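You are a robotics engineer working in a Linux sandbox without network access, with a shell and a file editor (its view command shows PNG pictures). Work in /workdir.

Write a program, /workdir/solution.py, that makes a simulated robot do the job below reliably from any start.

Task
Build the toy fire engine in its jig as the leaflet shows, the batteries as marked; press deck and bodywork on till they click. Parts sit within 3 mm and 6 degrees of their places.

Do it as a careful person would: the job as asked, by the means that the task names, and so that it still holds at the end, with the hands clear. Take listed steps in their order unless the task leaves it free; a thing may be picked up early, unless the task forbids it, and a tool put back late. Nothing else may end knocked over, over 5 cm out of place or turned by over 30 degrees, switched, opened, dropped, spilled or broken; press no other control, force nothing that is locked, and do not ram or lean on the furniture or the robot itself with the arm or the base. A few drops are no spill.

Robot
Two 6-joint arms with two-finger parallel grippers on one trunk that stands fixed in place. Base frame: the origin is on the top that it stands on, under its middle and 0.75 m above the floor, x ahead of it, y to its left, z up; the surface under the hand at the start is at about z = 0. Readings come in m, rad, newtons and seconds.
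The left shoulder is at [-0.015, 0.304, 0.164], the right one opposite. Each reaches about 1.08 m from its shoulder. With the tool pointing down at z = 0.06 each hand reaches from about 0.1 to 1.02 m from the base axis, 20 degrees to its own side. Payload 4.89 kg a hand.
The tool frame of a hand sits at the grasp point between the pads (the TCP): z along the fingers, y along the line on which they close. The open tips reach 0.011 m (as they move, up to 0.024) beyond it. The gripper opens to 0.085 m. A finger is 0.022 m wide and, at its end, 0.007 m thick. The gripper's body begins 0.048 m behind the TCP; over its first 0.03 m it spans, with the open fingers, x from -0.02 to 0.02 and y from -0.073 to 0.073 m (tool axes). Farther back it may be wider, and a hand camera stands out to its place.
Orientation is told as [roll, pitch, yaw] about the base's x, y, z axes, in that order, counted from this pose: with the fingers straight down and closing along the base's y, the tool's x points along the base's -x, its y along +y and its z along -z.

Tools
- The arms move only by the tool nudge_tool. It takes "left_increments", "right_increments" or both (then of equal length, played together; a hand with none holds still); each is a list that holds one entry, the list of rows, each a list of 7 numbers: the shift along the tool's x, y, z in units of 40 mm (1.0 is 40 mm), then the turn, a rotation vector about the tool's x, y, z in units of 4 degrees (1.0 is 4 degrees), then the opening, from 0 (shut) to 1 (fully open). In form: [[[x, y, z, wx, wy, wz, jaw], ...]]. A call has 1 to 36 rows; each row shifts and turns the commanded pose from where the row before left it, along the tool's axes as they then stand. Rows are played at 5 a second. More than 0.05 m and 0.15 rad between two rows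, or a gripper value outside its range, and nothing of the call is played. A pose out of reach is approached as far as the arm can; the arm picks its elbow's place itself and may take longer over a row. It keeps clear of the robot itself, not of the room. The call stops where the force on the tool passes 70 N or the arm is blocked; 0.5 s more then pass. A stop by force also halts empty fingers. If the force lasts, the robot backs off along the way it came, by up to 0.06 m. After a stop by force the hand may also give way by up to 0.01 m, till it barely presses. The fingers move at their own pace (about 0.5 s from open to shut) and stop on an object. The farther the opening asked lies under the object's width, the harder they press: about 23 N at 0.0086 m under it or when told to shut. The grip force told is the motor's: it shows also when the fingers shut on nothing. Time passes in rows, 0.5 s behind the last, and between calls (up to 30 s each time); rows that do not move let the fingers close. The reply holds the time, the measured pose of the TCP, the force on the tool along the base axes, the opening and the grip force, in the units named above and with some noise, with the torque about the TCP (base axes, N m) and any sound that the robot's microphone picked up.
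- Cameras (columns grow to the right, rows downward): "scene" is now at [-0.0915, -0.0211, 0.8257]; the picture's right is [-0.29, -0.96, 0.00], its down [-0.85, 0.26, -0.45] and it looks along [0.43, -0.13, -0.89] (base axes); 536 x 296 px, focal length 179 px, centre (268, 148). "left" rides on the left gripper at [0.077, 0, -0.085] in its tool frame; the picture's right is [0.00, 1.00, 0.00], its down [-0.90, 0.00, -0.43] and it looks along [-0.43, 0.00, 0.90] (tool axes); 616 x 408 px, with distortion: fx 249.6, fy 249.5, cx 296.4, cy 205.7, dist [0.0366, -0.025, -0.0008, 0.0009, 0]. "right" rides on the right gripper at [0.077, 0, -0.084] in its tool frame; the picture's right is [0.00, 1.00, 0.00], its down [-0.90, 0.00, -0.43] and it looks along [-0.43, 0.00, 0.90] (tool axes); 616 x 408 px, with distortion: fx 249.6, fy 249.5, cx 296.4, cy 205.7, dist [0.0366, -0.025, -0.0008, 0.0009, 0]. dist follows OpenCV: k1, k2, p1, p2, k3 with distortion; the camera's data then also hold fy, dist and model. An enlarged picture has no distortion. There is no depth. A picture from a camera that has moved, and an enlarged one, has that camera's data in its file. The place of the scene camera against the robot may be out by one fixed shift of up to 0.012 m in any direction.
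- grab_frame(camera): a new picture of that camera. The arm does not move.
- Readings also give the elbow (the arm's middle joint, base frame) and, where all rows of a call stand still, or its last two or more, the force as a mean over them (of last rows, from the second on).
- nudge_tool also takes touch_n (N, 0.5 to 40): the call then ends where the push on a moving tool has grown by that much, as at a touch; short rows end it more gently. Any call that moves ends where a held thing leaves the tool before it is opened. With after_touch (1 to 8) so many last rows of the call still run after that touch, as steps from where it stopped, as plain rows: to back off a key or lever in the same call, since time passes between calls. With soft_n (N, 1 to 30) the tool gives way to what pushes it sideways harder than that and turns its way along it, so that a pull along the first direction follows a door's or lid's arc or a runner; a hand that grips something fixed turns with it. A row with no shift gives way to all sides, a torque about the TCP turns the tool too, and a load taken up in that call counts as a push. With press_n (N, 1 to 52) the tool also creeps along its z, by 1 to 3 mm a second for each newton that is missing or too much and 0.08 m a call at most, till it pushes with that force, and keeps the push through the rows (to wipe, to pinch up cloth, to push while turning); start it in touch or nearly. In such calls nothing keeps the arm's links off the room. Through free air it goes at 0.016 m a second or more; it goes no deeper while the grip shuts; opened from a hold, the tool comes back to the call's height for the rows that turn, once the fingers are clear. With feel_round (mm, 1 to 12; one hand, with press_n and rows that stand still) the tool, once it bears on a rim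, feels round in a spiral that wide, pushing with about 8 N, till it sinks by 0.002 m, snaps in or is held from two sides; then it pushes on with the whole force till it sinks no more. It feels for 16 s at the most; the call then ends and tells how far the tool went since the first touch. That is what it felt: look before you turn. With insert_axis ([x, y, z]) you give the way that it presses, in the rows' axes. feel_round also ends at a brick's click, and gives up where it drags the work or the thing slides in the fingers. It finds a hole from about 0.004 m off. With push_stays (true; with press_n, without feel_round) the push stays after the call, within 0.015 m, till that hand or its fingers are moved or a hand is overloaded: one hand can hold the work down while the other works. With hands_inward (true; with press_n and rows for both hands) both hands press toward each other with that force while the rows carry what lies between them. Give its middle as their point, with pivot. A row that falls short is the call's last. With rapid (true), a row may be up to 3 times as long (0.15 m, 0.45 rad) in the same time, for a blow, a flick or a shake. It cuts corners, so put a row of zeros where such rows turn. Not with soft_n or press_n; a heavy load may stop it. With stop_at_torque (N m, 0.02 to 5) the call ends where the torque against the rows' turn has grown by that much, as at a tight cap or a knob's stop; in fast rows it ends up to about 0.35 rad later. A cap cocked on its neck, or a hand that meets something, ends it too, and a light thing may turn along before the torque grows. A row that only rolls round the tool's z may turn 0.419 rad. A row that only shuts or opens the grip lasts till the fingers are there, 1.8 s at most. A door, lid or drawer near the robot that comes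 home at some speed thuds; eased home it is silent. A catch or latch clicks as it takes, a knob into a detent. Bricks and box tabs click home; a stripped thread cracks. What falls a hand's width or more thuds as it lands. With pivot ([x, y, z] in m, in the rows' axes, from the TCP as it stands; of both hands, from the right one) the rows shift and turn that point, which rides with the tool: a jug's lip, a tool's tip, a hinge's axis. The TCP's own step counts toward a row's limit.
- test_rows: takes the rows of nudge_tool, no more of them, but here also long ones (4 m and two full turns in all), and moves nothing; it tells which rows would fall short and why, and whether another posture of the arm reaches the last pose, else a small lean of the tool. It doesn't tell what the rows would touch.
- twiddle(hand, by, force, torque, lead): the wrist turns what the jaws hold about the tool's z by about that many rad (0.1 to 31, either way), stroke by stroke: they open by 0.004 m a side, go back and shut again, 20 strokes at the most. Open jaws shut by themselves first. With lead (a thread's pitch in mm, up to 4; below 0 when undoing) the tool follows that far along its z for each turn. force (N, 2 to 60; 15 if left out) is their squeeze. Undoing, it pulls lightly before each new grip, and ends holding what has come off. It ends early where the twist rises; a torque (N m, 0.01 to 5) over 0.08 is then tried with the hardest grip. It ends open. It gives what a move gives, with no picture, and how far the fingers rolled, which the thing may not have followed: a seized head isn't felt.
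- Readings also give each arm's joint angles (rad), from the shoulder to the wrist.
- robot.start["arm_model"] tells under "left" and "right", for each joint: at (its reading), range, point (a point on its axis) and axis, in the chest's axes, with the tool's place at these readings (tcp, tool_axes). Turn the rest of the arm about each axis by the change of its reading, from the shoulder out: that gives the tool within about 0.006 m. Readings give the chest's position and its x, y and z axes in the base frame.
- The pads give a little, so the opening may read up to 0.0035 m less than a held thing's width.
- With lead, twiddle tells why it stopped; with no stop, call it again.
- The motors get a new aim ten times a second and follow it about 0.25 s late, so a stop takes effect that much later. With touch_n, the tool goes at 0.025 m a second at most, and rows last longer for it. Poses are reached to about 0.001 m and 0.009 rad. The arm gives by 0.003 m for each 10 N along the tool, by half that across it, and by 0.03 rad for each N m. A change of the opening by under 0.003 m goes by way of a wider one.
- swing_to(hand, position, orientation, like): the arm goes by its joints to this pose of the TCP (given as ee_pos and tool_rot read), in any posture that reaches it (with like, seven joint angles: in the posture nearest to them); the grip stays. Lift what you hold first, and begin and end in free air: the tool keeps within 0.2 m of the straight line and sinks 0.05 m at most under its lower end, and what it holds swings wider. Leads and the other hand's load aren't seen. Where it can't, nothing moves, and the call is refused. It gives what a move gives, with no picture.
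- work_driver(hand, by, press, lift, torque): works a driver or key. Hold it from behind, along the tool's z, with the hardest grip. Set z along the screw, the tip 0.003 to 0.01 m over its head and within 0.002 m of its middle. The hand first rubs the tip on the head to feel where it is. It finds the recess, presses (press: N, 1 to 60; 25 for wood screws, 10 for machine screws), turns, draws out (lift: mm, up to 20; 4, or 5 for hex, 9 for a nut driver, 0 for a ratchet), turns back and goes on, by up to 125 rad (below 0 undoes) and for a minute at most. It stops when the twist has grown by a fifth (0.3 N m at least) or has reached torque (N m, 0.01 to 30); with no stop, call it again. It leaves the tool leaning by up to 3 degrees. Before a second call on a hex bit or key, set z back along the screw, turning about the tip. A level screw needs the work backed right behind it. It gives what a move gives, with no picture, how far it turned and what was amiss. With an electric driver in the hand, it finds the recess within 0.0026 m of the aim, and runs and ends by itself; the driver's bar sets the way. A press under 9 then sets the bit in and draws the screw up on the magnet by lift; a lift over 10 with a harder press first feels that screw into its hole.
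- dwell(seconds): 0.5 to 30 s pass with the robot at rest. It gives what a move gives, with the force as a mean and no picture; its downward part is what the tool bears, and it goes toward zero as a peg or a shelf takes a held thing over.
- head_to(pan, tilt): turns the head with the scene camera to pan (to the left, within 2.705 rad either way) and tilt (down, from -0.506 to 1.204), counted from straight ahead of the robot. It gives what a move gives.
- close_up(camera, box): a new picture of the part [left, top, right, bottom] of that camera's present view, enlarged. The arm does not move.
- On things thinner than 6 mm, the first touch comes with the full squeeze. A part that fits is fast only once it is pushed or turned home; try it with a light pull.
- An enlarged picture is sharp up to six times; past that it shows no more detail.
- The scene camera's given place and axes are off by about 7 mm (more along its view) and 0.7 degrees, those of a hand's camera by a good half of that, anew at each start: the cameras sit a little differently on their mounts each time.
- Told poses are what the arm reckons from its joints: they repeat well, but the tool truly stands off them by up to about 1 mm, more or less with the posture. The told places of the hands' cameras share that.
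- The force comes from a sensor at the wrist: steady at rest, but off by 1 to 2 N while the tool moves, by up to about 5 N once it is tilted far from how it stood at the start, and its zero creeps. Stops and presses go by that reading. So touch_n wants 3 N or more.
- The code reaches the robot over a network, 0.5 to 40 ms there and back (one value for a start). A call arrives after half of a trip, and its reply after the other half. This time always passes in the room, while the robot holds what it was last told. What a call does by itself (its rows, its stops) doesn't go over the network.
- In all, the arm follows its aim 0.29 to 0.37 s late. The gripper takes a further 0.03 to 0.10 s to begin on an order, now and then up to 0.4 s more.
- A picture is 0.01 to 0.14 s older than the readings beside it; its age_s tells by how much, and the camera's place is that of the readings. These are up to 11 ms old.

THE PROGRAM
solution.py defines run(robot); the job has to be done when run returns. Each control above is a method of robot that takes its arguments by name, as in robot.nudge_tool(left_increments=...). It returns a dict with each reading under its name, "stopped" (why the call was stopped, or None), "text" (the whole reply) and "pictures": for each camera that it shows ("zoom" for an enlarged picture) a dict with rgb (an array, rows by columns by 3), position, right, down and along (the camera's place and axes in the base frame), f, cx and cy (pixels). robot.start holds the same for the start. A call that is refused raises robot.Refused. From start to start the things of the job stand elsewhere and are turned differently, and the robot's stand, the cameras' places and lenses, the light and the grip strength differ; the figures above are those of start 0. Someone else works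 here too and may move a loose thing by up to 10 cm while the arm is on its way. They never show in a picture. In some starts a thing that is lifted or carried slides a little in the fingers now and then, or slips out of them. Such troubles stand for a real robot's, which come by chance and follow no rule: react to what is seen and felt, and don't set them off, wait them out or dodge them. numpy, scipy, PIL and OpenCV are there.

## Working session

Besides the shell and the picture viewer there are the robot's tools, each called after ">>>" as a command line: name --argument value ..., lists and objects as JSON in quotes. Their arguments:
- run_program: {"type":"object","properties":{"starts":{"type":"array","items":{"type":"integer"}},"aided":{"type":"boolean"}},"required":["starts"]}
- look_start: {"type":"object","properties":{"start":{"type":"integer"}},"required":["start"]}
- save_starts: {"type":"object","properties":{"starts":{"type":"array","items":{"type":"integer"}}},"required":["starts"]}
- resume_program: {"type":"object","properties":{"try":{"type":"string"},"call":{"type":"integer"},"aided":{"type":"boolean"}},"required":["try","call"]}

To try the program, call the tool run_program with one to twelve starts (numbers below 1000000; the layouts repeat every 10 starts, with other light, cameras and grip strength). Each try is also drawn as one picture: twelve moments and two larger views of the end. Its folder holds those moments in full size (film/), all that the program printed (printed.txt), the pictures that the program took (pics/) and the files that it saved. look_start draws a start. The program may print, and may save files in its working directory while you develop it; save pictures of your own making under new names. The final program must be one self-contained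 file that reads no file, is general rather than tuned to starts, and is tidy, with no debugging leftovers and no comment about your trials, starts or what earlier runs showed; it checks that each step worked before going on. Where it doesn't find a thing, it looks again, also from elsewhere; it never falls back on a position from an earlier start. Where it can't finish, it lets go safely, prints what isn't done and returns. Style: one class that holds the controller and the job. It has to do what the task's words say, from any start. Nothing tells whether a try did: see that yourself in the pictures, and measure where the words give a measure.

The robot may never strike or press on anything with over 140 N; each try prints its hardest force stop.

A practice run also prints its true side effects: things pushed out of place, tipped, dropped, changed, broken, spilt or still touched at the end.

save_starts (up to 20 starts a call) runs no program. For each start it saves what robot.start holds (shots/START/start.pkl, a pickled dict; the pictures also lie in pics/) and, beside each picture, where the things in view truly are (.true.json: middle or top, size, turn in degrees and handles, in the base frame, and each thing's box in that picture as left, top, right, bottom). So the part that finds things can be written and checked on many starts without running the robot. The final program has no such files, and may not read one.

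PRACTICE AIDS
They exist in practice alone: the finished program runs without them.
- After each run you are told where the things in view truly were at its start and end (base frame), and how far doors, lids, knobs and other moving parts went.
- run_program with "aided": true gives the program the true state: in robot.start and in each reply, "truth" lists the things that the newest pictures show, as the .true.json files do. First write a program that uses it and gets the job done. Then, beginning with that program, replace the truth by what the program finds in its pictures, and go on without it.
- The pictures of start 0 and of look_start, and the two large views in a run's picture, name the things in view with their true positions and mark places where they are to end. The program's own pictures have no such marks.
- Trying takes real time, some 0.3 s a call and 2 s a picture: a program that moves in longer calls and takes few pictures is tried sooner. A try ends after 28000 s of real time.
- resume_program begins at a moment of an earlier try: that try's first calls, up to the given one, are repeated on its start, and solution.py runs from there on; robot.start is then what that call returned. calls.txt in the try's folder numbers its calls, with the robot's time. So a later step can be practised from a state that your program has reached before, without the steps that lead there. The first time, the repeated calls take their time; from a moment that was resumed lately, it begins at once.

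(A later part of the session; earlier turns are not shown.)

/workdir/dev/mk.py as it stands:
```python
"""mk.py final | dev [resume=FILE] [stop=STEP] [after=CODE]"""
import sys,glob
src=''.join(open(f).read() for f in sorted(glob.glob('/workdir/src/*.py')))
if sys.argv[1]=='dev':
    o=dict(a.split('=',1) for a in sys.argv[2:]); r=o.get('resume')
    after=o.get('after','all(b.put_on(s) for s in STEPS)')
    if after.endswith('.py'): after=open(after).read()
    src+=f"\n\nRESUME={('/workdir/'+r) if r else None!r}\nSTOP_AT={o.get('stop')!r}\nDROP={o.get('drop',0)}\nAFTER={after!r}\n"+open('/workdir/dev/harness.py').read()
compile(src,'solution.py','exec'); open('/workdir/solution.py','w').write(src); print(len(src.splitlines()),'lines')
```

```bash
cd /workdir; awk '/== gearbox/,/== deck/' runs/046_start236/log.txt | cut -c1-150 | grep -v "^   rec" | sed -n 1,125p | grep -v "nudge r [0-9]*  " | cut -c1-140
```

```text
== gearbox (call 181, t 272, wall 501)
  PICK gearbox right cost 3.2 lean 10 room 1.4 at (356.3,-167.5,0.0 y-82.2) goal (275.7,-308.7,26.0 y-90.0) tilt 0 w 25.6
184 close_up right
   TRUE loose gearbox [0.6, -0.6, 0.3] yaw -0.1 tilt 0
187 t279.6 nudge r 2 {'touch_n': 4} (355.4,-158.3,34.5 y98.1) F [0.7, 0.3, 1.6] w33.1 g0 stopped in row 2 (right hand): TOUCH
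pick failed gearbox 188
  PICK gearbox right cost 4.7 lean 20 room 1.3 at (355.6,-167.4,0.0 y-81.9) goal (275.7,-308.7,26.0 y-90.0) tilt 0 w 25.6
191 close_up right
   TRUE loose gearbox [-2.4, -1.2, 0.3] yaw 0.2 tilt 0
194 t287.0 nudge r 2 {'touch_n': 4} (352.0,-138.6,34.3 y97.6) F [0.3, -0.1, 0.4] w33.1 g0 
199 close_up right
   fit 199 gearbox d [0.2, -0.7, 0.0] [0.0, -0.0, 0.0] q 0.43
   fit 199 gearbox d [-0.7, -0.1, 4.9] [0.0, -5.2, -0.1] q 0.44
   fit 199 gearbox d [-0.1, -0.1, 4.3] [0.0, -3.9, -0.1] q 0.45
   fit 199 gearbox d [1.1, -0.0, 8.3] [0.0, 9.2, 0.0] q 0.42
   fit 199 engine d [0.5, -0.3, 0.4] [0.0, -0.0, 0.2] q 0.56
   TRUE held gearbox [2.0, 0.3, -0.2] yaw -0.3 tilt 0
200 t295.3 nudge r 2 {'touch_n': 6} (275.7,-276.8,70.1 y90.3) F [0.1, 0.1, -0.2] w25.9 g33 
201 t296.5 nudge r 2 {'touch_n': 5} (275.6,-276.9,68.1 y90.3) F [0.1, 0.0, 0.7] w25.9 g32 stopped in row 2 (right hand): TOUCH
202 t297.5 nudge r 6 {'touch_n': 5} (275.6,-276.8,68.1 y90.3) F [0.4, -0.3, 0.8] w25.9 g32 stopped in row 3 (right hand): TOUCH
203 t298.7 nudge r 8 {'touch_n': 10} (275.8,-276.8,67.8 y90.3) F [0.3, 0.0, 1.0] w25.9 g33 stopped in row 4 (right hand): TOUCH
204 t299.6 nudge r 1 {'touch_n': 12} (275.7,-276.6,71.9 y90.2) F [0.2, 0.1, -0.4] w25.9 g32 
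206 close_up right
   fit 206 gearbox d [-0.1, -0.7, 0.0] [0.0, -0.1, 0.0] q 0.42
   fit 206 gearbox d [-0.8, -0.1, 5.0] [0.0, -4.7, 0.0] q 0.46
   fit 206 gearbox d [-0.2, -0.2, 4.3] [0.0, -3.4, -0.0] q 0.46
   fit 206 gearbox d [1.3, -0.0, 9.2] [0.0, 11.7, 0.0] q 0.43
   fit 206 engine d [0.3, -0.2, 0.4] [0.0, -0.0, 0.2] q 0.56
   TRUE held gearbox [2.7, -0.3, -0.0] yaw 0.3 tilt 1
207 t303.5 nudge r 2 {'touch_n': 6} (275.5,-276.6,69.5 y90.2) F [0.5, -0.2, 0.1] w25.9 g32 
208 t304.8 nudge r 2 {'touch_n': 5} (275.5,-276.5,67.8 y90.2) F [0.1, -0.2, 0.6] w25.9 g32 stopped in row 2 (right hand): TOUCH
209 t305.9 nudge r 6 {'touch_n': 5} (275.5,-276.5,67.8 y90.2) F [0.0, -0.1, 0.8] w25.9 g32 stopped in row 3 (right hand): TOUCH
210 t307.1 nudge r 8 {'touch_n': 10} (275.5,-276.5,67.3 y90.3) F [0.0, -0.1, 1.0] w25.9 g32 stopped in row 4 (right hand): TOUCH
211 t308.0 nudge r 1 {'touch_n': 12} (275.4,-276.2,72.0 y90.3) F [0.0, 0.2, -0.3] w25.9 g32 
213 close_up right
   fit 213 gearbox d [1.0, -0.5, 0.0] [0.0, -0.2, 0.0] q 0.44
   fit 213 gearbox d [-0.9, 0.1, 5.9] [-0.0, -7.7, 0.0] q 0.47
   fit 213 gearbox d [0.2, 0.0, 4.6] [-0.0, -5.0, -0.1] q 0.47
   fit 213 gearbox d [1.4, 0.2, 10.5] [-0.0, 11.5, -0.2] q 0.41
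   fit 213 engine d [-0.1, -0.2, 0.4] [0.0, -0.0, 0.2] q 0.58
slid gearbox 213 [-0.4, 0.2, -0.0] [-0.0, 0.1, 0.0]
   TRUE held gearbox [2.4, 0.7, -0.1] yaw 0.1 tilt 1
214 t312.0 nudge r 2 {'touch_n': 6} (274.9,-278.6,70.3 y89.8) F [0.2, 0.3, 0.3] w25.9 g32 
215 t313.3 nudge r 2 {'touch_n': 5} (275.6,-277.6,67.4 y90.3) F [-0.1, -0.2, 0.4] w25.9 g32 stopped in row 2 (right hand): TOUCH
216 t314.4 nudge r 6 {'touch_n': 5} (275.6,-277.6,67.4 y90.3) F [0.0, 0.1, 0.8] w25.9 g33 stopped in row 3 (right hand): TOUCH
217 t315.6 nudge r 7 {'touch_n': 10} (275.7,-277.5,67.2 y90.3) F [0.0, 0.2, 1.2] w25.9 g33 stopped in row 3 (right hand): TOUCH
218 t316.4 nudge r 1 {'touch_n': 12} (275.0,-278.4,71.0 y90.3) F [-0.1, -0.1, -0.2] w25.9 g32 
220 close_up right
   fit 220 gearbox d [0.4, -0.6, 0.0] [0.0, -0.1, 0.0] q 0.43
   fit 220 gearbox d [-0.7, -0.4, 4.8] [0.0, -5.4, 0.2] q 0.44
   fit 220 gearbox d [-0.1, -0.4, 4.3] [0.0, -4.2, 0.2] q 0.45
   fit 220 gearbox d [-0.8, 0.1, -6.5] [-0.0, 3.1, -0.0] q 0.43
   fit 220 engine d [-0.1, 0.0, 0.3] [0.0, -0.0, 0.3] q 0.57
   TRUE held gearbox [2.0, -0.2, -0.8] yaw 0.1 tilt 1
221 t320.6 nudge r 2 {'touch_n': 6} (274.8,-275.5,69.4 y90.4) F [0.0, -0.1, -0.2] w25.9 g32 
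222 t321.6 nudge r 2 {'touch_n': 5} (275.5,-276.1,67.0 y90.3) F [-0.5, -0.8, 3.2] w25.9 g33 
223 t322.8 nudge r 6 {'touch_n': 5} (275.6,-276.0,67.0 y90.3) F [0.4, 0.4, 1.1] w25.9 g33 stopped in row 3 (right hand): TOUCH
224 t323.9 nudge r 7 {'touch_n': 10} (275.6,-275.9,66.8 y90.3) F [0.2, -0.2, 1.1] w25.9 g32 stopped in row 3 (right hand): TOUCH
225 t324.8 nudge r 1 {'touch_n': 12} (276.1,-275.0,71.6 y90.3) F [0.2, 0.0, -0.1] w25.9 g32 
227 close_up right
   fit 227 gearbox d [-0.4, -0.3, 0.0] [0.0, 0.0, 0.0] q 0.43
   fit 227 gearbox d [-0.8, -0.2, 5.5] [0.0, -4.6, 0.1] q 0.45
   fit 227 gearbox d [-0.0, -0.2, 4.9] [0.0, -2.9, 0.1] q 0.45
   fit 227 gearbox d [0.9, -0.1, 6.2] [0.0, 3.8, -0.1] q 0.37
   fit 227 engine d [-0.1, -0.1, 0.4] [0.0, -0.0, 0.3] q 0.58
   TRUE held gearbox [1.9, -0.0, -0.9] yaw 0.2 tilt 2
228 t328.7 nudge r 2 {'touch_n': 6} (276.1,-276.5,69.9 y90.3) F [0.2, 0.3, -0.1] w25.9 g33 
229 t329.7 nudge r 2 {'touch_n': 5} (276.0,-277.1,67.0 y90.1) F [-2.7, 0.0, 0.9] w25.9 g32 
230 t330.8 nudge r 6 {'touch_n': 5} (275.9,-276.6,66.8 y90.1) F [-0.2, -0.3, 0.8] w25.9 g32 stopped in row 3 (right hand): TOUCH
231 t332.0 nudge r 7 {'touch_n': 10} (276.3,-276.7,66.5 y90.1) F [-0.8, -0.1, 0.7] w25.9 g32 stopped in row 3 (right hand): TOUCH
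232 t332.9 nudge r 1 {'touch_n': 12} (277.8,-276.3,71.3 y90.6) F [-0.5, -0.4, -0.1] w25.9 g33 
234 close_up right
   fit 234 gearbox d [-0.3, -0.2, 0.0] [0.0, -0.1, 0.0] q 0.44
   fit 234 gearbox d [-0.7, -0.1, 5.4] [0.0, -4.7, 0.1] q 0.46
   fit 234 gearbox d [0.0, -0.2, 4.6] [0.0, -3.0, -0.0] q 0.47
   fit 234 gearbox d [1.0, -0.4, 5.2] [0.0, 2.7, 0.1] q 0.41
   fit 234 engine d [0.1, 0.2, 0.3] [-0.0, -0.0, 0.2] q 0.58
   TRUE held gearbox [2.2, 0.5, -0.9] yaw 0.0 tilt 2
235 t337.0 nudge r 2 {'touch_n': 6} (273.9,-277.1,70.0 y90.4) F [0.0, 0.1, 0.1] w25.9 g33 
236 t338.1 nudge r 2 {'touch_n': 5} (275.0,-277.0,66.8 y90.4) F [0.0, 0.2, 0.0] w25.9 g33 
237 t339.0 nudge r 6 {'touch_n': 5} (275.1,-276.9,66.6 y90.4) F [0.2, 0.0, 0.8] w25.9 g32 stopped in row 2 (right hand): TOUCH
238 t340.2 nudge r 7 {'touch_n': 10} (275.2,-276.9,66.3 y90.5) F [-0.3, -0.4, 0.1] w25.9 g32 stopped in row 4 (right hand): TOUCH
239 t341.1 nudge r 1 {'touch_n': 12} (273.7,-277.0,71.4 y90.1) F [0.0, -0.1, -0.3] w25.9 g32 
241 close_up right
   fit 241 gearbox d [-0.0, -0.1, 0.0] [0.0, -0.0, 0.0] q 0.43
   fit 241 gearbox d [-0.7, 0.1, 5.7] [-0.0, -5.4, 0.2] q 0.46
   fit 241 gearbox d [0.1, -0.0, 4.9] [-0.0, -3.7, 0.1] q 0.47
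   fit 241 gearbox d [1.0, 0.3, 7.0] [-0.0, 4.3, -0.1] q 0.38
   fit 241 engine d [-0.1, -0.4, 0.4] [0.0, -0.0, 0.0] q 0.57
   TRUE held gearbox [2.1, 1.1, -1.0] yaw -0.1 tilt 3
242 t345.1 nudge r 2 {'touch_n': 6} (274.3,-279.6,69.8 y89.7) F [0.7, 0.2, 0.4] w25.9 g33 
243 t346.2 nudge r 2 {'touch_n': 5} (274.6,-279.1,66.5 y89.6) F [0.0, -0.2, 0.0] w25.9 g32 
244 t347.8 nudge r 6 {'touch_n': 5} (274.7,-278.9,62.7 y89.5) F [-0.8, 0.0, 0.6] w25.9 g32 stopped in row 5 (right hand): TOUCH
245 t349.3 nudge r 5 {'touch_n': 10} (275.2,-279.1,59.9 y89.9) F [-0.3, 0.0, 2.6] w25.9 g32 stopped in row 5 (right hand): TOUCH
  SET gearbox True [-0.3, -1.9, -0.3] calls 47
set_in gearbox True 198 47
250 close_up right
253 close_up right
   fit 250 engine d [-0.2, -0.4, 0.5] [0.0, -0.0, -0.1] q 0.53
   fit 253 engine d [-0.0, -0.1, 0.2] [0.0, 0.0, -0.1] q 0.51
   fit 250 253 gearbox d [0.6, 0.4, 0.6] [0.5, -2.8, -1.2] q 0.48
   TRUE seated gearbox [0.3, -0.7, 0.3] yaw 0.0 tilt 0
check failed gearbox 253
256 t361.1 nudge r 2 {'touch_n': 5} (275.1,-269.0,86.5 y90.1) F [0.1, 0.3, 0.5] w0.0 g30 
257 t362.8 nudge r 5 {'touch_n': 5} (275.7,-268.1,77.4 y90.1) F [0.3, -0.1, 0.2] w0.0 g30 
258 t364.4 nudge r 6 {'touch_n': 5} (275.8,-268.2,70.8 y90.1) F [0.4, 0.0, 0.9] w0.0 g27 stopped in row 6 (right hand): TOUCH
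```

```bash
cd /workdir; grep -n "gearbox" src/b_parts.py | cut -c1-200; grep -n -A8 "gearbox=shape\|gearbox=" src/b_parts.py | head -40; grep -n -A22 "^STEPS" src/*.py | cut -d- -f3- | cut -c1-140
```

```text
58:    gearbox=shape((GLOSS, [block(-57, 21, -12.8, 12.8, 0, 21.4, 1), block(21, 57, -9.8, 9.8, 0, 21.4, 1)])),
99:         step('gearbox', 'chassis', 29, 0, FLOOR, 6),
110:            battery=[(-10, 0, 14, 0), (10, 0, 14, 0)], gearbox=[(-40, 0, 21.4, 0), (40, 0, 21.4, 0)],
58:    gearbox=shape((GLOSS, [block(-57, 21, -12.8, 12.8, 0, 21.4, 1), block(21, 57, -9.8, 9.8, 0, 21.4, 1)])),
59-    deck=shape(
60-        (GREY, [block(-130, 130, -28, 28, 0, 21), block(71.6, 127.2, -25.1, 25.1, 21, 27.3, 1.5),
61-                peg(-52, 0, 21, 28.5, 3), peg(48.4, 0, 21, 28.5, 3),
62-                *mirrored(peg(-110.5, 14.5, 21, 35, 2.5), y=True), *mirrored(peg(88.8, 11, 27.3, 32.7, 2.5), y=True)]),
63-        (WHITE, [block(130, 136, -28, 28, 2, 12, 1)]),
64-        (BLACK, [spot(-122, 14, 21, 3.2)])),
65-    reel=shape(
66-        (ORANGE, [lathe(0, 0, [(13, 0), (13, 2)], sides=32), lathe(0, 0, [(13, 17.6), (13, 19.6)], sides=32)]),
--
110:            battery=[(-10, 0, 14, 0), (10, 0, 14, 0)], gearbox=[(-40, 0, 21.4, 0), (40, 0, 21.4, 0)],
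111-            deck=[(0, 0, 21, 0)], reel=[(0, 0, 19.6, 0)], seat=[(-7.5, 0, 33, 0)],
112-            tank=[(0, 0, 44, 38)], cab=[(-10, 0, 52, 38)], turntable=[(1, 0, 14, 31)], lightbar=[(0, 0, 15.3, 0)],
113-            ladder=[(-66, 0, 12, 0)])
114-REELS_TOP = (-110.5, 0, 40.6, 22)       # where the deck is pressed once it is covered
115-
116-# (turn that leaves a part as it is, cost of gripping it so)
117-ALIKE = dict(
118-    axle=[(flat(yaw=flip) @ flat(z=.0217) @ pose(turn=(0, spin, 0)) @ flat(z=-.0217), 6 * spin ** 2 + abs(spin))
src/b_parts.py:95:STEPS = [step('chassis', 'jig', 0, 0, 22, 7.3),
         *[step(name + ' axle', 'chassis', x, 0, -9.8, 10.8) for name, x in zip(('rear', 'middle', 'front'), AXLES_X)],
         step('left battery', 'chassis', BAY_X, BAY_Y, FLOOR, 11.9),
         step('right battery', 'chassis', BAY_X, -BAY_Y, FLOOR, 11.9),
         step('gearbox', 'chassis', 29, 0, FLOOR, 6),
         step('deck', 'chassis', 0, 0, 9, 21, click=True),
         step('left reel', 'deck', -110.5, 14.5, 21, 14), step('right reel', 'deck', -110.5, -14.5, 21, 14),
         step('seat', 'deck', 88.8, 0, 27.3, 5.4),
         step('tank', 'deck', -7, 0, 21, 7.5, click=True), step('cab', 'deck', 99, 0, 21, 39.3, click=True),
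         step('turntable', 'tank', -50, 0, 44, 7, click=True), step('lightbar', 'cab', 13, 0, 52, 6.5, click=True),
         step('ladder', 'turntable', 68, 0, 14, 7, click=True)]

# Where each kind of part is pressed, to click it home or to feel how it sits, and the opening that takes the
# fingers past what it carries (mm).
TOPS = dict(chassis=[(-12, 0, FLOOR, 0), (68, 0, FLOOR, 0)], axle=[(0, 36, 43.4, 0), (0, -36, 43.4, 0)],
            battery=[(-10, 0, 14, 0), (10, 0, 14, 0)], gearbox=[(-40, 0, 21.4, 0), (40, 0, 21.4, 0)],
            deck=[(0, 0, 21, 0)], reel=[(0, 0, 19.6, 0)], seat=[(-7.5, 0, 33, 0)],
            tank=[(0, 0, 44, 38)], cab=[(-10, 0, 52, 38)], turntable=[(1, 0, 14, 31)], lightbar=[(0, 0, 15.3, 0)],
            ladder=[(-66, 0, 12, 0)])
REELS_TOP = (-110.5, 0, 40.6, 22)       # where the deck is pressed once it is covered

# (turn that leaves a part as it is, cost of gripping it so)
ALIKE = dict(
```

```bash
cd /workdir; sed -n 40,160p src/a_geom.py; cat src/b_parts.py
```

```text
    return cv2.Rodrigues(np.ascontiguousarray(m[:3, :3]))[0].ravel()


def yaw_of(m):
    """Heading of a part or of the tool, told by its y axis."""
    return np.arctan2(-m[0, 1], m[1, 1])


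def wrap(angle):
    return (angle + PI) % (2 * PI) - PI


def shifted(m, xyz):
    return pose(xyz) @ m


def between(a, b, share):
    return shifted(a @ pose(turn=turn_of(inv(a) @ b) * share), (b - a)[:3, 3] * share)


# ---------------------------------------------------------------- shapes from convex solids (mm)

def block(x0, x1, y0, y1, z0, z1, bevel=0., drop=None):
    """A box; its top edges are bevelled inward by bevel (one figure, or one for each side)."""
    b = np.broadcast_to(bevel, 4)
    drop = b.max() if drop is None else drop
    points = list(itertools.product((x0, x1), (y0, y1), (z0, z1 - drop)))
    if drop:
        points += itertools.product((x0 + b[0], x1 - b[1]), (y0 + b[2], y1 - b[3]), (z1,))
    return np.array(points, float)


def rounded(x0, x1, y0, y1, z0, z1, c):
    """A box with all its edges chamfered by c."""
    corners = np.array(list(itertools.product((x0, x1), (y0, y1), (z0, z1))), float)
    inward = np.sign(corners.mean(0) - corners) * c
    return np.concatenate([corners + inward * (1 - axis) for axis in np.eye(3)])


def lathe(a, b, profile, axis='z', sides=24):
    """A turned solid round an axis through (a, b), from its (radius, height) profile."""
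    t = np.arange(sides) * 2 * PI / sides
    points = np.concatenate([np.stack([a + r * np.cos(t), b + r * np.sin(t), np.full(sides, float(h))], 1)
                             for r, h in profile])
    return points[:, {'z': [0, 1, 2], 'y': [0, 2, 1], 'x': [2, 0, 1]}[axis]]


def peg(x, y, z0, z1, radius, tip=1.):
    return lathe(x, y, [(radius, z0), (radius, z1 - 1.5 * tip), (radius - tip, z1)], sides=18)


def mirrored(solid, x=False, y=False):
    return [solid * (sx, sy, 1) for sx in (1, -1)[:1 + x] for sy in (1, -1)[:1 + y]]


def along_edges(edges, spacing):
    return np.concatenate([np.linspace(a, b, int(norm(b - a) / spacing) + 2)[:-1] for a, b in edges])


def convex(corners, colour):
    """A convex solid (in m) with its face planes, its edges and the normals of the faces beside each edge."""
    corners = corners * MM
    hull = ConvexHull(corners)
    eq = hull.equations
    pairs = [(i, j, k) for i, beside in enumerate(hull.neighbors) for j, k in enumerate(beside)
             if k > i and eq[i, :3] @ eq[k, :3] < .9999]
    return Record(corners=corners, colour=colour,
                  planes=eq[np.unique(np.round(eq, 5) + 0., axis=0, return_index=True)[1]],
                  edges=np.array([corners[np.delete(hull.simplices[i], j)] for i, j, _ in pairs]),
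                  flanks=np.array([eq[[i, k], :3] for i, _, k in pairs]))


def shape(*groups):
    """A rigid thing from (colour, [corners of a convex solid in mm, ...]) groups."""
    solids = [convex(corners, colour) for colour, group in groups for corners in group]
    corners = np.concatenate([solid.corners for solid in solids])
    edges = np.concatenate([solid.edges for solid in solids])
    outline = np.concatenate([corners, along_edges(edges, 5 * MM)])
    return Record(solids=solids, corners=corners, low=corners.min(0), high=corners.max(0), edges=edges,
                  boxes=np.array([(solid.corners.min(0), solid.corners.max(0)) for solid in solids]),
                  flanks=np.concatenate([solid.flanks for solid in solids]),
                  outline=outline[np.unique(np.round(outline / (4 * MM)), axis=0, return_index=True)[1]])


def middle_of(body, place):
    return moved(place, (body.low + body.high) / 2)


def joined(scene):
    """One shape from several (shape, pose)."""
    return shape(*[(solid.colour, [moved(place, solid.corners) / MM]) for body, place in scene
                   for solid in body.solids])


def within(points, low, high):
    return points[np.flatnonzero(cv2.inRange(points[None], low, high))]


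def gap(points, scene, limit):
    """The least distance from the points to a scene of (shape, pose); limit where all are farther."""
    for body, place in scene:
        middle = middle_of(body, place)
        half = np.abs(place[:3, :3]) @ (body.high - body.low) / 2 + limit
        near = within(points, middle - half, middle + half)
        if not len(near):
            continue
        near = (near - place[:3, 3]) @ place[:3, :3]
        boxes = body.boxes + [[-limit], [limit]]
        for index in np.flatnonzero(((boxes[:, 0] < near.max(0)) & (boxes[:, 1] > near.min(0))).all(1)):
            planes, close = body.solids[index].planes, within(near, *boxes[index])
            limit = np.maximum((planes[:, :3] @ close.T + planes[:, 3:]).max(0),
                               norm(close - np.clip(close, *body.boxes[index]), axis=1)).min(initial=limit)
            if not limit:
                return 0.
    return limit


# ---------------------------------------------------------------- the kit (mm; x is the front, z = 0 the underside)

MAT, CREAM, STEEL, WHITE = (105, 150, 122), (240, 232, 175), (150, 150, 150), (222, 222, 216)
GREY, DARK, CLOTH, BLACK, HOSE = (150, 152, 158), (85, 83, 84), (60, 56, 56), (38, 38, 38), (190, 185, 165)
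GLOSS = (38, 38, 39)    # a black that turns white where it mirrors a lamp
RED, ORANGE, YELLOW, GREEN, BLUE = (195, 38, 38), (225, 115, 45), (230, 195, 45), (28, 125, 82), (35, 70, 200)

AXLES_X, BAY_X, BAY_Y, MARK_X, FLOOR = (-114, -42, 100), -77.5, 14, 15, 4


def chassis_solids():
    solids = [block(-123, 130, -25.1, 25.1, 0, FLOOR), block(-130, -123, -6, 25.1, 0, FLOOR),
              block(-130, -123, -25.1, -18, 0, FLOOR), peg(-122, 14, FLOOR, 29.7, 3), peg(119, 0, FLOOR, 29.7, 3),
              block(-31.7, -28.7, -10, 10, FLOOR, 10, (.3, 1, .3, .3), 1.5),
              block(86.7, 89.7, -10, 10, FLOOR, 10, (1, .3, .3, .3), 1.5)]
    one_side = [block(-130, 130, 25.1, 28, 0, 8.8),
                *[block(x0, x1, y, y + 3, FLOOR, 10, (.3, .3, 1, .3), 1.5)
                  for x0, x1, y in ((-28, -5, 13.7), (32, 48, 13.7), (53, 86, 10.7))],
                block(BAY_X - 25, BAY_X + 25, BAY_Y + 7.6, BAY_Y + 10.5, FLOOR, 8.8, (.3, .3, 1, .3), 1.5),
                block(BAY_X - 25, BAY_X + 25, BAY_Y - 10.6, BAY_Y - 7.7, FLOOR, 8.8, (.3, .3, .3, 1), 1.5),
                block(BAY_X + 25.7, BAY_X + 28.7, BAY_Y - 8, BAY_Y + 8, FLOOR, 15.9, (1, .3, .3, .3), 1.5),
                block(BAY_X - 28.7, BAY_X - 25.7, BAY_Y - 8, BAY_Y + 8, FLOOR, 15.9, (.3, 1, .3, .3), 1.5)]
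    for x in AXLES_X:
        one_side += [block(x - 7, x + 7, 19, 24.4, FLOOR, 10.4),
                     block(x - 7, x - 2.3, 19, 24.4, FLOOR, 21.2, (.5, 2.2, 1.3, 1.3), 2.2),
                     block(x + 2.3, x + 7, 19, 24.4, FLOOR, 21.2, (2.2, .5, 1.3, 1.3), 2.2)]
    return solids + [half for solid in one_side for half in mirrored(solid, y=True)]


def spot(x, y, z, radius):
    """The mouth of a hole in a level face."""
    return lathe(x, y, [(radius, z), (radius, z + .1)])


SHAPES = dict(
    jig=shape(
        (CREAM, [block(-158, 158, -52, 52, 0, 7.3), block(-130.7, 130.7, -24.2, 24.2, 7, 22, 1),
                 block(-130.7, -123.7, -17.2, -6.9, 21, 29, (0, 1.5, 1.5, 1.5), 3),
                 *mirrored(block(130.9, 139, -20, 20, 7, 29, (3, 1, 1.5, 1.5), 3), x=True),
                 *mirrored(block(-18, -6, 28.7, 36.8, 7, 29.3, (1.5, 1.5, 3, 0), 3), y=True),
                 *mirrored(block(62, 74, 28.7, 36.8, 7, 29.3, (1.5, 1.5, 3, 0), 3), y=True)]),
        (STEEL, mirrored(lathe(148.3, 41, [(5.7, 7), (5.7, 8.5)]), True, True))),
    chassis=shape(
        (DARK, chassis_solids()),
        (WHITE, [bar for x in (BAY_X - MARK_X, BAY_X + MARK_X)
                 for bar in mirrored(block(x - 4.7, x + 4.7, BAY_Y - 1.1, BAY_Y + 1.1, FLOOR, FLOOR + .1), y=True)])),
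    axle=shape(
        (BLACK, mirrored(lathe(0, 21.7, [(19.7, 29), (21.7, 31), (21.7, 41), (19.7, 43)], 'y', 32), y=True)),
        (WHITE, [lathe(0, 21.7, [(5.6, -10.2), (5.6, 10.2)], 'y')]),
        (STEEL, [lathe(0, 21.7, [(1.5, -29), (1.5, 29)], 'y', 18),
                 *mirrored(lathe(0, 21.7, [(13.4, 43), (13.4, 43.3)], 'y'), y=True)])),
    battery=shape(
        (GREEN, [lathe(0, 7, [(7, -24.7), (7, 9.9)], 'x')]),
        (WHITE, [lathe(0, 7, [(7, 9.9), (7, 23.7)], 'x')]),
        (STEEL, [lathe(0, 7, [(5.6, -24.9), (5.6, -24.7)], 'x'), lathe(0, 7, [(2.7, 23.7), (2.7, 25)], 'x')])),
    gearbox=shape((GLOSS, [block(-57, 21, -12.8, 12.8, 0, 21.4, 1), block(21, 57, -9.8, 9.8, 0, 21.4, 1)])),
    deck=shape(
        (GREY, [block(-130, 130, -28, 28, 0, 21), block(71.6, 127.2, -25.1, 25.1, 21, 27.3, 1.5),
                peg(-52, 0, 21, 28.5, 3), peg(48.4, 0, 21, 28.5, 3),
                *mirrored(peg(-110.5, 14.5, 21, 35, 2.5), y=True), *mirrored(peg(88.8, 11, 27.3, 32.7, 2.5), y=True)]),
        (WHITE, [block(130, 136, -28, 28, 2, 12, 1)]),
        (BLACK, [spot(-122, 14, 21, 3.2)])),
    reel=shape(
        (ORANGE, [lathe(0, 0, [(13, 0), (13, 2)], sides=32), lathe(0, 0, [(13, 17.6), (13, 19.6)], sides=32)]),
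        (HOSE, [lathe(0, 0, [(12.3, 2), (12.3, 17.6)], sides=32)]),
        (BLACK, [spot(0, 0, 19.6, 3.2), spot(0, 0, -.1, 3.2)])),
    seat=shape((CLOTH, [rounded(-11, 11, -20, 20, 0, 9.4, 1), rounded(-11, 11, -20, 20, 9.4, 15, 2),
                        rounded(-11, -4, -20, 20, 13, 33, 2)])),
    tank=shape(
        (RED, [block(-71, 71, -28, 28, 0, 44, 1), peg(-59, 0, 44, 51, 2.5), peg(-41, 0, 44, 51, 2.5)]),
        (WHITE, [block(54, 60, -13, 13, 44, 58)])),
    cab=shape((RED, [block(-31, 31, -28, 28, 0, 52, 1.5), *mirrored(peg(13, 13, 52, 58.5, 2.5), y=True)])),
    turntable=shape((YELLOW, [lathe(0, 0, [(19, 0), (19, 13), (18, 14)], sides=32), peg(-6, 0, 14, 20.8, 2.75),
                              peg(9, 0, 14, 20.8, 2.75), rounded(-18, -14.5, -9, 9, 12, 24.2, 1)]),
                    (BLACK, mirrored(spot(9, 0, -.1, 3), x=True))),
    lightbar=shape(
        (BLUE, [rounded(-7, 7, -22, 22, 0, 8.2, 1), rounded(-7, 7, -22, 22, 8.2, 15, 2.5)]),
        (WHITE, [block(-7.2, 7.2, -4, 4, 8.2, 15.3)])),
    ladder=shape(
        (WHITE, [block(-82, -51, -13, 13, 0, 12), *mirrored(block(-51, 82, 9.9, 13, 0, 12), y=True),
                 *[block(x - 1.5, x + 1.5, -9.9, 9.9, 0, 3.5) for x in range(-40, 78, 13)]]),
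        (DARK, [spot(-74, 0, 12, 3), spot(-59, 0, 12, 3)])))


# ---------------------------------------------------------------- the leaflet

def step(name, on, x, y, z, entry, click=False):
    """A part's place on the one that carries it; entry is how far above that place it first meets a guide."""
    return Record(name=name, kind=name.split()[-1], on=on, seat=flat(x * MM, y * MM, z * MM), entry=entry * MM,
                  click=click)


STEPS = [step('chassis', 'jig', 0, 0, 22, 7.3),
         *[step(name + ' axle', 'chassis', x, 0, -9.8, 10.8) for name, x in zip(('rear', 'middle', 'front'), AXLES_X)],
         step('left battery', 'chassis', BAY_X, BAY_Y, FLOOR, 11.9),
         step('right battery', 'chassis', BAY_X, -BAY_Y, FLOOR, 11.9),
         step('gearbox', 'chassis', 29, 0, FLOOR, 6),
         step('deck', 'chassis', 0, 0, 9, 21, click=True),
         step('left reel', 'deck', -110.5, 14.5, 21, 14), step('right reel', 'deck', -110.5, -14.5, 21, 14),
         step('seat', 'deck', 88.8, 0, 27.3, 5.4),
         step('tank', 'deck', -7, 0, 21, 7.5, click=True), step('cab', 'deck', 99, 0, 21, 39.3, click=True),
         step('turntable', 'tank', -50, 0, 44, 7, click=True), step('lightbar', 'cab', 13, 0, 52, 6.5, click=True),
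         step('ladder', 'turntable', 68, 0, 14, 7, click=True)]

# Where each kind of part is pressed, to click it home or to feel how it sits, and the opening that takes the
# fingers past what it carries (mm).
TOPS = dict(chassis=[(-12, 0, FLOOR, 0), (68, 0, FLOOR, 0)], axle=[(0, 36, 43.4, 0), (0, -36, 43.4, 0)],
            battery=[(-10, 0, 14, 0), (10, 0, 14, 0)], gearbox=[(-40, 0, 21.4, 0), (40, 0, 21.4, 0)],
            deck=[(0, 0, 21, 0)], reel=[(0, 0, 19.6, 0)], seat=[(-7.5, 0, 33, 0)],
            tank=[(0, 0, 44, 38)], cab=[(-10, 0, 52, 38)], turntable=[(1, 0, 14, 31)], lightbar=[(0, 0, 15.3, 0)],
            ladder=[(-66, 0, 12, 0)])
REELS_TOP = (-110.5, 0, 40.6, 22)       # where the deck is pressed once it is covered

# (turn that leaves a part as it is, cost of gripping it so)
ALIKE = dict(
    axle=[(flat(yaw=flip) @ flat(z=.0217) @ pose(turn=(0, spin, 0)) @ flat(z=-.0217), 6 * spin ** 2 + abs(spin))
          for flip in (0, PI) for spin in np.radians([0, 15, -15, 30, -30])],
    reel=[(flat(yaw=k * PI / 6), 0) for k in range(12)], lightbar=[(flat(), 0), (flat(yaw=PI), 0)])

# The ways up in which a part may come to lie: upright, on its back, on its sides and on its ends.
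WAYS_UP = [pose(turn=PI / 2 * np.array(quarters))
           for quarters in ((0, 0, 0), (2, 0, 0), (1, 0, 0), (-1, 0, 0), (0, 1, 0), (0, -1, 0))]


def is_long(kind):
    return np.ptp(SHAPES[kind].corners[:, 0]) > .1


def tidied(kind, place):
    """The pose with a rolling part's top turned up, and with a part that lies flat on the mat set exactly so."""
    body = SHAPES[kind]
    middle = pose(middle_of(body, flat()))
    if kind in ('axle', 'battery'):
        axis = np.eye(3)[int(kind == 'axle')]
        up = place[2, :3]
        place = place @ middle @ pose(turn=axis * np.arctan2(np.cross((0, 0, 1), up) @ axis, up[2])) @ inv(middle)
    if kind == 'reel' and place[2, 2] < 0:
        place = place @ middle @ WAYS_UP[1] @ inv(middle)
    up = max(WAYS_UP, key=lambda way: way[2, :3] @ place[2, :3])[2, :3]
    level = place @ middle @ pose(turn=np.cross(up, place[2, :3])) @ inv(middle)
    level = shifted(level, (0, 0, -moved(level, body.corners)[:, 2].min()))
    return level if misplaced(body, place, level) < 2.5 * MM else place


def misplaced(body, a, b):
    """How far the corners of a thing at one pose lie from those at another, at the most."""
    return norm(moved(a, body.corners) - moved(b, body.corners), axis=1).max()
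```

```bash
cd /workdir; sed -n 1,119p src/d_find.py; sed -n 160,310p src/d_find.py
```

```text
# ---------------------------------------------------------------- finding things on the mat

# Tones against the mat's own: lit, in shade and in glare.
PALETTE = dict(
    mat=[(.15, 0, 0), (-.4, .01, 0), (-.8, .03, .01)],
    dark=[(-1.6, .22, .06), (-1.3, .34, .08), (-.8, .34, .08), (-.35, .34, .09)],
    pale=[(.2, .3, .09), (.65, .33, .07)],
    cream=[(.55, .37, -.06), (.1, .38, -.1)],
    brown=[(-.25, .7, -.15), (-.8, .7, -.12)],
    red=[(-.4, 1.9, .04), (.15, 1.1, .05), (-1, 1.5, .05)],
    orange=[(.1, 1.15, -.4), (-.35, 1.05, -.35), (.35, .85, -.2), (.5, .68, -.1)],
    yellow=[(.2, .55, -.52), (-.3, .5, -.5), (.5, .45, -.3)],
    green=[(-.45, -.9, -.1), (-.2, -.45, -.05), (-.9, -.5, -.05)],
    blue=[(-.4, -.45, .6), (0, -.15, .45), (-.9, -.1, .5), (.2, .05, .3)])

# For each kind, large ones first: the hues that it shows, the colour of its shape that shows them, and into how
# many headings a full turn is split when telling its front from its back.
LOOKS = dict(jig=('cream pale', CREAM, 2), tank=('red', RED, 2), deck=('pale', GREY, 2),
             chassis=('dark pale', DARK, 2), ladder=('pale', WHITE, 2), cab=('red', RED, 8),
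             gearbox=('dark', GLOSS, 2), axle=('dark', BLACK, 1), battery=('green', GREEN, 2),
             turntable=('yellow', YELLOW, 12), reel=('orange', ORANGE, 1), lightbar=('blue', BLUE, 3),
             seat=('dark', CLOTH, 10))

# The colours that may show as one hue.
TWINS = dict(dark=(DARK, BLACK, GLOSS, CLOTH), pale=(GREY, WHITE, STEEL, HOSE, CREAM, DARK, GLOSS))
REST = 5 * MM       # how high the batteries lie on their rests

CELL, BENCH_CORNER, BENCH_CELLS = 3 * MM, np.array([-.12, -1.35]), (290, 900)
BENCH = BENCH_CORNER + CELL * np.moveaxis(np.indices(BENCH_CELLS), 0, -1)


def silhouette(view, scene, colours=None):
    """1 where a scene of (shape, pose) shows in the picture, or shows these colours, and a little round it."""
    mask = np.zeros(view.size[::-1], np.uint8)
    solids = [(moved(place, np.concatenate([solid.corners, solid.edges.mean(1)])), solid.colour)
              for body, place in scene for solid in body.solids]
    for points, colour in sorted(solids, key=lambda solid: solid[0][:, 2].max()):
        points = points[moved(inv(view.camera), points)[:, 2] > .02]
        if len(points) > 2:
            cv2.fillConvexPoly(mask, cv2.convexHull(np.round(project(view, points)).astype(np.int32)),
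                               int(colours is None or colour in colours))
    return cv2.dilate(mask, np.ones((5, 5)))


def hue_shares(view):
    """For each hue of the palette, a picture of how far each pixel has it; all zero where no mat is in sight."""
    t = view.tone
    greenish = t[(t[..., 1] < -.2) & (t[..., 1] > -.6) & (t[..., 2] < 0)]
    if len(greenish) < .03 * t[..., 0].size:
        return {hue: np.zeros_like(t[..., 0]) for hue in PALETTE}
    t = t - np.median(greenish, 0)
    miss = {hue: np.min([(((t - shade) * (.35, 1, 1.6)).astype(np.float32) ** 2).sum(-1) for shade in shades], 0)
            for hue, shades in PALETTE.items()}
    least = np.min(list(miss.values()), 0)
    near = {hue: np.exp((least - value) / .015) for hue, value in miss.items()}
    seen = (1 - silhouette(view, view.hidden_by)) / sum(near.values())
    return {hue: share * seen for hue, share in near.items()}


def sorted_by_hues(view):
    view.shares = hue_shares(view)
    return view


def masked(view, scene):
    """The view without the hues of a scene of (shape, pose)."""
    rest = 1 - silhouette(view, scene)
    return Record(**dict(vars(view), shares={hue: share * rest for hue, share in view.shares.items()}))


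def from_above(view, picture, height=0.):
    """A picture laid onto the bench's grid, true to scale for what lies at this height."""
    cells = np.array([(0, CELL, BENCH_CORNER[0]), (CELL, 0, BENCH_CORNER[1]), (0, 0, height), (0, 0, 1)])
    lens = np.array([(view.f, 0, view.centre[0]), (0, view.f, view.centre[1]), (0, 0, 1)])
    return cv2.warpPerspective(picture.astype(np.float32), lens @ inv(view.camera)[:3] @ cells, BENCH_CELLS[::-1],
                               flags=cv2.INTER_LINEAR | cv2.WARP_INVERSE_MAP)


def footprint(scene):
    """The cells of the bench that a scene of (shape, pose) covers."""
    mask = np.zeros(BENCH_CELLS, np.uint8)
    for body, place in scene:
        for solid in body.solids:
            cells = (moved(place, solid.corners)[:, :2] - BENCH_CORNER)[:, ::-1] / CELL
            cv2.fillConvexPoly(mask, cv2.convexHull(np.round(cells).astype(np.int32)), 1)
    return mask > 0


def stencil(kind, place):
    """The kind's coloured outline from above, and a rim round it, on the bench's grid."""
    corners = [moved(place, solid.corners)[:, 1::-1] for solid in SHAPES[kind].solids
               if solid.colour == LOOKS[kind][1]]
    half = int(np.abs(np.concatenate(corners)).max() / CELL) + 6
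    fine = np.zeros((4 * (2 * half + 1),) * 2, np.uint8)
    for points in corners:
        cv2.fillConvexPoly(fine, cv2.convexHull(np.round(4 * (points / CELL + half) + 1.5).astype(np.int32)), 1)
    rim = cv2.dilate(fine, cv2.getStructuringElement(cv2.MORPH_ELLIPSE, (25, 25))) - fine
    masks = [cv2.resize(m.astype(np.float32), (2 * half + 1,) * 2, interpolation=cv2.INTER_AREA) for m in (fine, rim)]
    return [mask / mask.sum() for mask in masks]


def candidates(view, kind, known, zone, most=4):
    """(score, pose) within the zone where the hues suggest such a thing as it was laid out, the known ones aside."""
    body, hues, lie = SHAPES[kind], LOOKS[kind][0].split(), flat(z=REST * (kind == 'battery'))
    height = min(.7 * moved(lie, body.corners)[:, 2].max(), 7 * MM if kind == 'jig' else 1)
    new = 1 - silhouette(view, known)
    own = from_above(view, new * sum(view.shares[hue] for hue in hues), height)
    foreign = from_above(view, new * sum(share for hue, share in view.shares.items()
                                         if hue not in ('mat', 'cream', *hues)), height)
    left, top, width, depth = cv2.boundingRect(((own > .5) & zone).astype(np.uint8))
    if not width:
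        return []
    crop = np.s_[max(top - 9, 0):top + depth + 9, max(left - 9, 0):left + width + 9]
    length = (body.high - body.low).max()
    count = int(np.clip(length / (7 * MM), 8, 36))
    yaws = np.arange(count * (2 if kind == 'battery' else 1)) * PI / count
    scores = []
    found += [refined(start, 0) for near, _ in found for start in rungs_off(kind, near)]
    return ranked(found, [view], body, others)[0]


def crosswise(view, body, place, others):
    """How much the picture bears out of those edges that fix a part along its length."""
    view = coarser(view, place, .7)
    edges = visible_edges(view, body, place, others)
    if len(edges.weight) < 8:
        return 0.
    (offsets, clear), slopes = edge_offsets(view, edges, place, 2), edge_slopes(view, edges, place, place)[:, :3]
    return (edges.weight * (slopes[:, 0] / norm(slopes, axis=1)) ** 2) @ (clear * np.exp(-offsets ** 2 / 2) - .15)


def recognise_moved(view, kind, place, others, all_ways):
    """Like recognise, for a part that may have been moved: the sides of a long one fit anywhere along its length."""
    found = [recognise(view, kind, place @ flat(slide * MM), others, all_ways=all_ways)
             for slide in (0, *[24, -24, 48, -48, 72, -72, 96, -96] * int(is_long(kind)))]
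    lead = [crosswise(view, SHAPES[kind], place, others) if quality > .3 else 0 for place, quality in found]
    clear = [index for index, (_, quality) in enumerate(found) if quality > .42 and lead[index] > lead[0] + 3]
    return found[max(clear, key=lead.__getitem__, default=0)]


def relief(scene):
    """For each cell of the bench, how high a scene of (shape, pose) stands there."""
    heights = np.zeros(BENCH_CELLS, np.float32)
    solids = [moved(place, solid.corners) for body, place in scene for solid in body.solids]
    for points in sorted(solids, key=lambda points: points[:, 2].max()):
        cells = (points[:, :2] - BENCH_CORNER)[:, ::-1] / CELL
        cv2.fillConvexPoly(heights, cv2.convexHull(np.round(cells).astype(np.int32)), points[:, 2].max())
    return cv2.erode(heights, np.ones((3, 3)))


def sampled(picture, at):
    return cv2.remap(picture, at.astype(np.float32), None, cv2.INTER_LINEAR)


def at_cells(grid, points):
    return sampled(grid, (points[..., :2] - BENCH_CORNER)[..., ::-1] / CELL)


def locate(views, kind, known, zone, swarm=500):
    """Poses, one at most for each way up, at which a part that has fallen onto the bench or onto the known things
    would account for the hues that these do not. The thin rims of a reel on its side blur into its hose."""
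    if not (views and zone.any()):
        return []
    body, (hues, colour, _) = SHAPES[kind], LOOKS[kind]
    hues = dict(orange=1, brown=1, cream=.5, pale=.5) if kind == 'reel' else dict.fromkeys(hues.split(), 1)
    seen = [sum(view.shares.values()).astype(np.float32) for view in views]
    votes = [sum(weight * view.shares[hue] * (2 - silhouette(view, known, TWINS.get(hue, (colour,))))
                 for hue, weight in hues.items()).astype(np.float32) - whole for view, whole in zip(views, seen)]
    rng, heights, middle = np.random.default_rng(0), relief(known), middle_of(body, flat())
    coloured = along_edges(np.concatenate([s.edges for s in body.solids if s.colour == colour]), 2 * MM)
    points = np.concatenate([rng.choice(coloured, 120), rng.choice(body.outline, 60)]) - middle

    def rest(points, xy):
        """The points let down onto the relief, and how high their origin then lies."""
        points = points + np.pad(xy, ((0, 0), (0, 1)))[:, None]
        z = (at_cells(heights, points) - points[..., 2]).max(1)
        return points + z[:, None, None] * (0, 0, 1), z

    def agreement(points):
        at = [project(view, points) for view in views]
        return sum(map(sampled, votes, at)) / np.maximum(sum(map(sampled, seen, at)), 2)

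    above = np.dstack([BENCH, heights + (body.high - body.low).min() / 2])
    odds = np.clip(cv2.blur(agreement(above), (3, 3)), 0, 1)[zone] ** 6 + 1e-12
    size, inside, found = norm(body.high - body.low), zone.astype(np.float32), []
    for way in WAYS_UP:
        xy = rng.choice(BENCH[zone], swarm, p=odds / odds.sum())
        turns = Rotation.from_euler('z', rng.uniform(0, 2 * PI, (swarm, 1))) * Rotation.from_matrix(way[:3, :3])
        for noise in np.geomspace(1, .08, 14):
            placed, z = rest(points @ turns.as_matrix().transpose(0, 2, 1), xy)
            score = agreement(placed[:, :120]).mean(1) - z + 2 * (at_cells(inside, xy[:, None])[:, 0] - 1)
            best = np.argsort(-score)[:swarm // 10]
            result = score[best[0]], pose((*xy[best[0]], z[best[0]]), turns[best[0]].as_rotvec()) @ pose(-middle)
            steps = rng.normal(size=(swarm, 5)) * noise * rng.random((swarm, 1))
            steps[:len(best)] = 0
            xy = xy[np.tile(best, 10)] + steps[:, :2] * size / 6
            turns = Rotation.from_rotvec(steps[:, 2:] * (.25, .25, .4)) * turns[np.tile(best, 10)]
        found.append(result)
    return [place for score, place in found if score > .1]


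def settle(views, kind, place, others, pixels):
    """The pose near place at which a part fits the pictures best, free to lie at any tilt; and how well."""
    body = SHAPES[kind]
    turn = min(.015 / norm(body.high - body.low), .3)
    return fit(views, body, place, (6 * MM, 6 * MM, 6 * MM, .15, turn, turn), others, pose(middle_of(body, flat())),
               pixels)


def best_fit(views, kind, guesses, others):
    """The best fit to the pictures, and its quality, among these poses and the same ones turned round or over."""
    body, ways = SHAPES[kind], LOOKS[kind][2]
    bulk, spins = flat(z=body.solids[0].corners[:, 2].mean()), 12 if kind == 'turntable' else 4

    def best_of(starts, *pixels):
        return ranked([settle(views, kind, start, others, pixels) for start in starts], views, body, others)

    found = best_of([pose(middle) @ flat(yaw=2 * PI * way / ways) @ pose(-middle) @ place for place in guesses
                     for middle in [middle_of(body, place)] for way in range(ways)], 3, 1.5)
    found = best_of([place for place, _ in found[:4]], 1, .5)
    found = best_of([found[0][0] @ bulk @ way @ flat(yaw=2 * PI * spin / spins) @ inv(bulk) for way in WAYS_UP
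                     for spin in range(spins)], 1.5, .7)
    return best_of([start for place, _ in found[:4] for start in (place, *rungs_off(kind, place))], 1, .5, .25)[0]


def smoothed(cells, how, size):
    return cv2.morphologyEx(cells.astype(np.uint8), how, np.ones((size, size))) > 0


def mat_in(views):
    """The cells of the bench that these pictures show to be mat, be it bare or with something on it."""
    bare = sum(from_above(view, view.shares['mat']) > .5 for view in views) + np.zeros(BENCH_CELLS)
    return smoothed(smoothed(bare > 0, cv2.MORPH_OPEN, 5), cv2.MORPH_CLOSE, 61)


def fixtures(views, known, zone):
    """What stands on the bench besides the known things, as one shape; and the cells that are free of it."""
    bare, vacant, brown, cream, filled = np.zeros((5, *BENCH_CELLS), bool)
    for view in views:
        mine = silhouette(view, known)
        bare |= from_above(view, view.shares['mat']) > .5
        vacant |= from_above(view, np.maximum(view.shares['mat'], mine)) > .5
        brown |= from_above(view, view.shares['brown']) > .5
        cream |= from_above(view, view.shares['cream'] * (1 - silhouette(view, known, (CREAM, YELLOW, HOSE)))) > .5
        filled |= from_above(view, sum(view.shares.values()) * (1 - mine)) > .5
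    rests = smoothed(smoothed(cream & ~bare, cv2.MORPH_CLOSE, 9), cv2.MORPH_OPEN, 7)
    vacant &= ~rests
    solids, x, y = [], BENCH[:, 0, 0] / MM, BENCH[0, :, 1] / MM
    behind = np.zeros(BENCH_CELLS, bool)
    for column in range(0, BENCH_CELLS[1], 6):
        strip = np.s_[column:column + 6]
        blocked = np.convolve(vacant[:, strip].mean(1) < .7, np.ones(15))[14:] > 14
        row = np.argmax((blocked & (x > 500)) | (x > 690))
        behind[row - 2:, strip] = True
        lean = 0 if brown[row:row + 8, strip].mean() > .3 else 60
        solids.append(block(x[row], 800, y[column], y[column] + 18, 0, 270 if lean else 160, (lean, 0, 0, 0),
                            269 if lean else 0))
    things = smoothed((filled | rests) & ~vacant & ~behind & zone, cv2.MORPH_OPEN, 4)
    count, labels = cv2.connectedComponents(things.astype(np.uint8))
    for label in range(1, count):
        outline = cv2.convexHull(np.float32(BENCH[labels == label] / MM))[:, 0]
        top = 7.8 if rests[labels == label].mean() > .4 else 45
        solids.append(np.array([(*corner, z) for corner in outline for z in (0, top)], float))
    return shape((GREY, solids)), smoothed(vacant, cv2.MORPH_CLOSE, 4)
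```

```bash
cd /workdir; export OMP_NUM_THREADS=1 OPENBLAS_NUM_THREADS=1; python - <<'E'
p='src/a_geom.py'; s=open(p).read()
head='''"""Builds the toy fire engine in its jig.

The hand cameras are calibrated on the jig, and the parts are found by their hues and measured by their edges. Each
part is lined up in the hand above its place, lowered by touch and checked; the clicks are counted by ear.
"""
'''
assert s.startswith('import itertools'); open(p,'w').write(head+s)
E
python dev/mk.py final && cp solution.py final_v4.py && rm -rf src_bak12 && cp -r src src_bak12; awk 'length>120' solution.py | wc -l; python - <<'E'
import ast,re
s=open('/workdir/solution.py').read(); t=ast.parse(s)
print('classes',[n.name for n in t.body if isinstance(n,ast.ClassDef)])
names=[n.name for n in ast.walk(t) if isinstance(n,ast.FunctionDef)]+[x.id for n in t.body if isinstance(n,ast.Assign) for tg in n.targets for x in ast.walk(tg) if isinstance(x,ast.Name)]
print('unused',[n for n in names if len(re.findall(r'\b'+n+r'\b',s))<2])
print(re.findall(r'(?i)\b(?:truth|pickle|debug|trial|todo)\b|\bopen\(',s))
E
```

```text
1976 lines
0
classes ['FireEngineBuilder']
unused ['__init__']
[]
```

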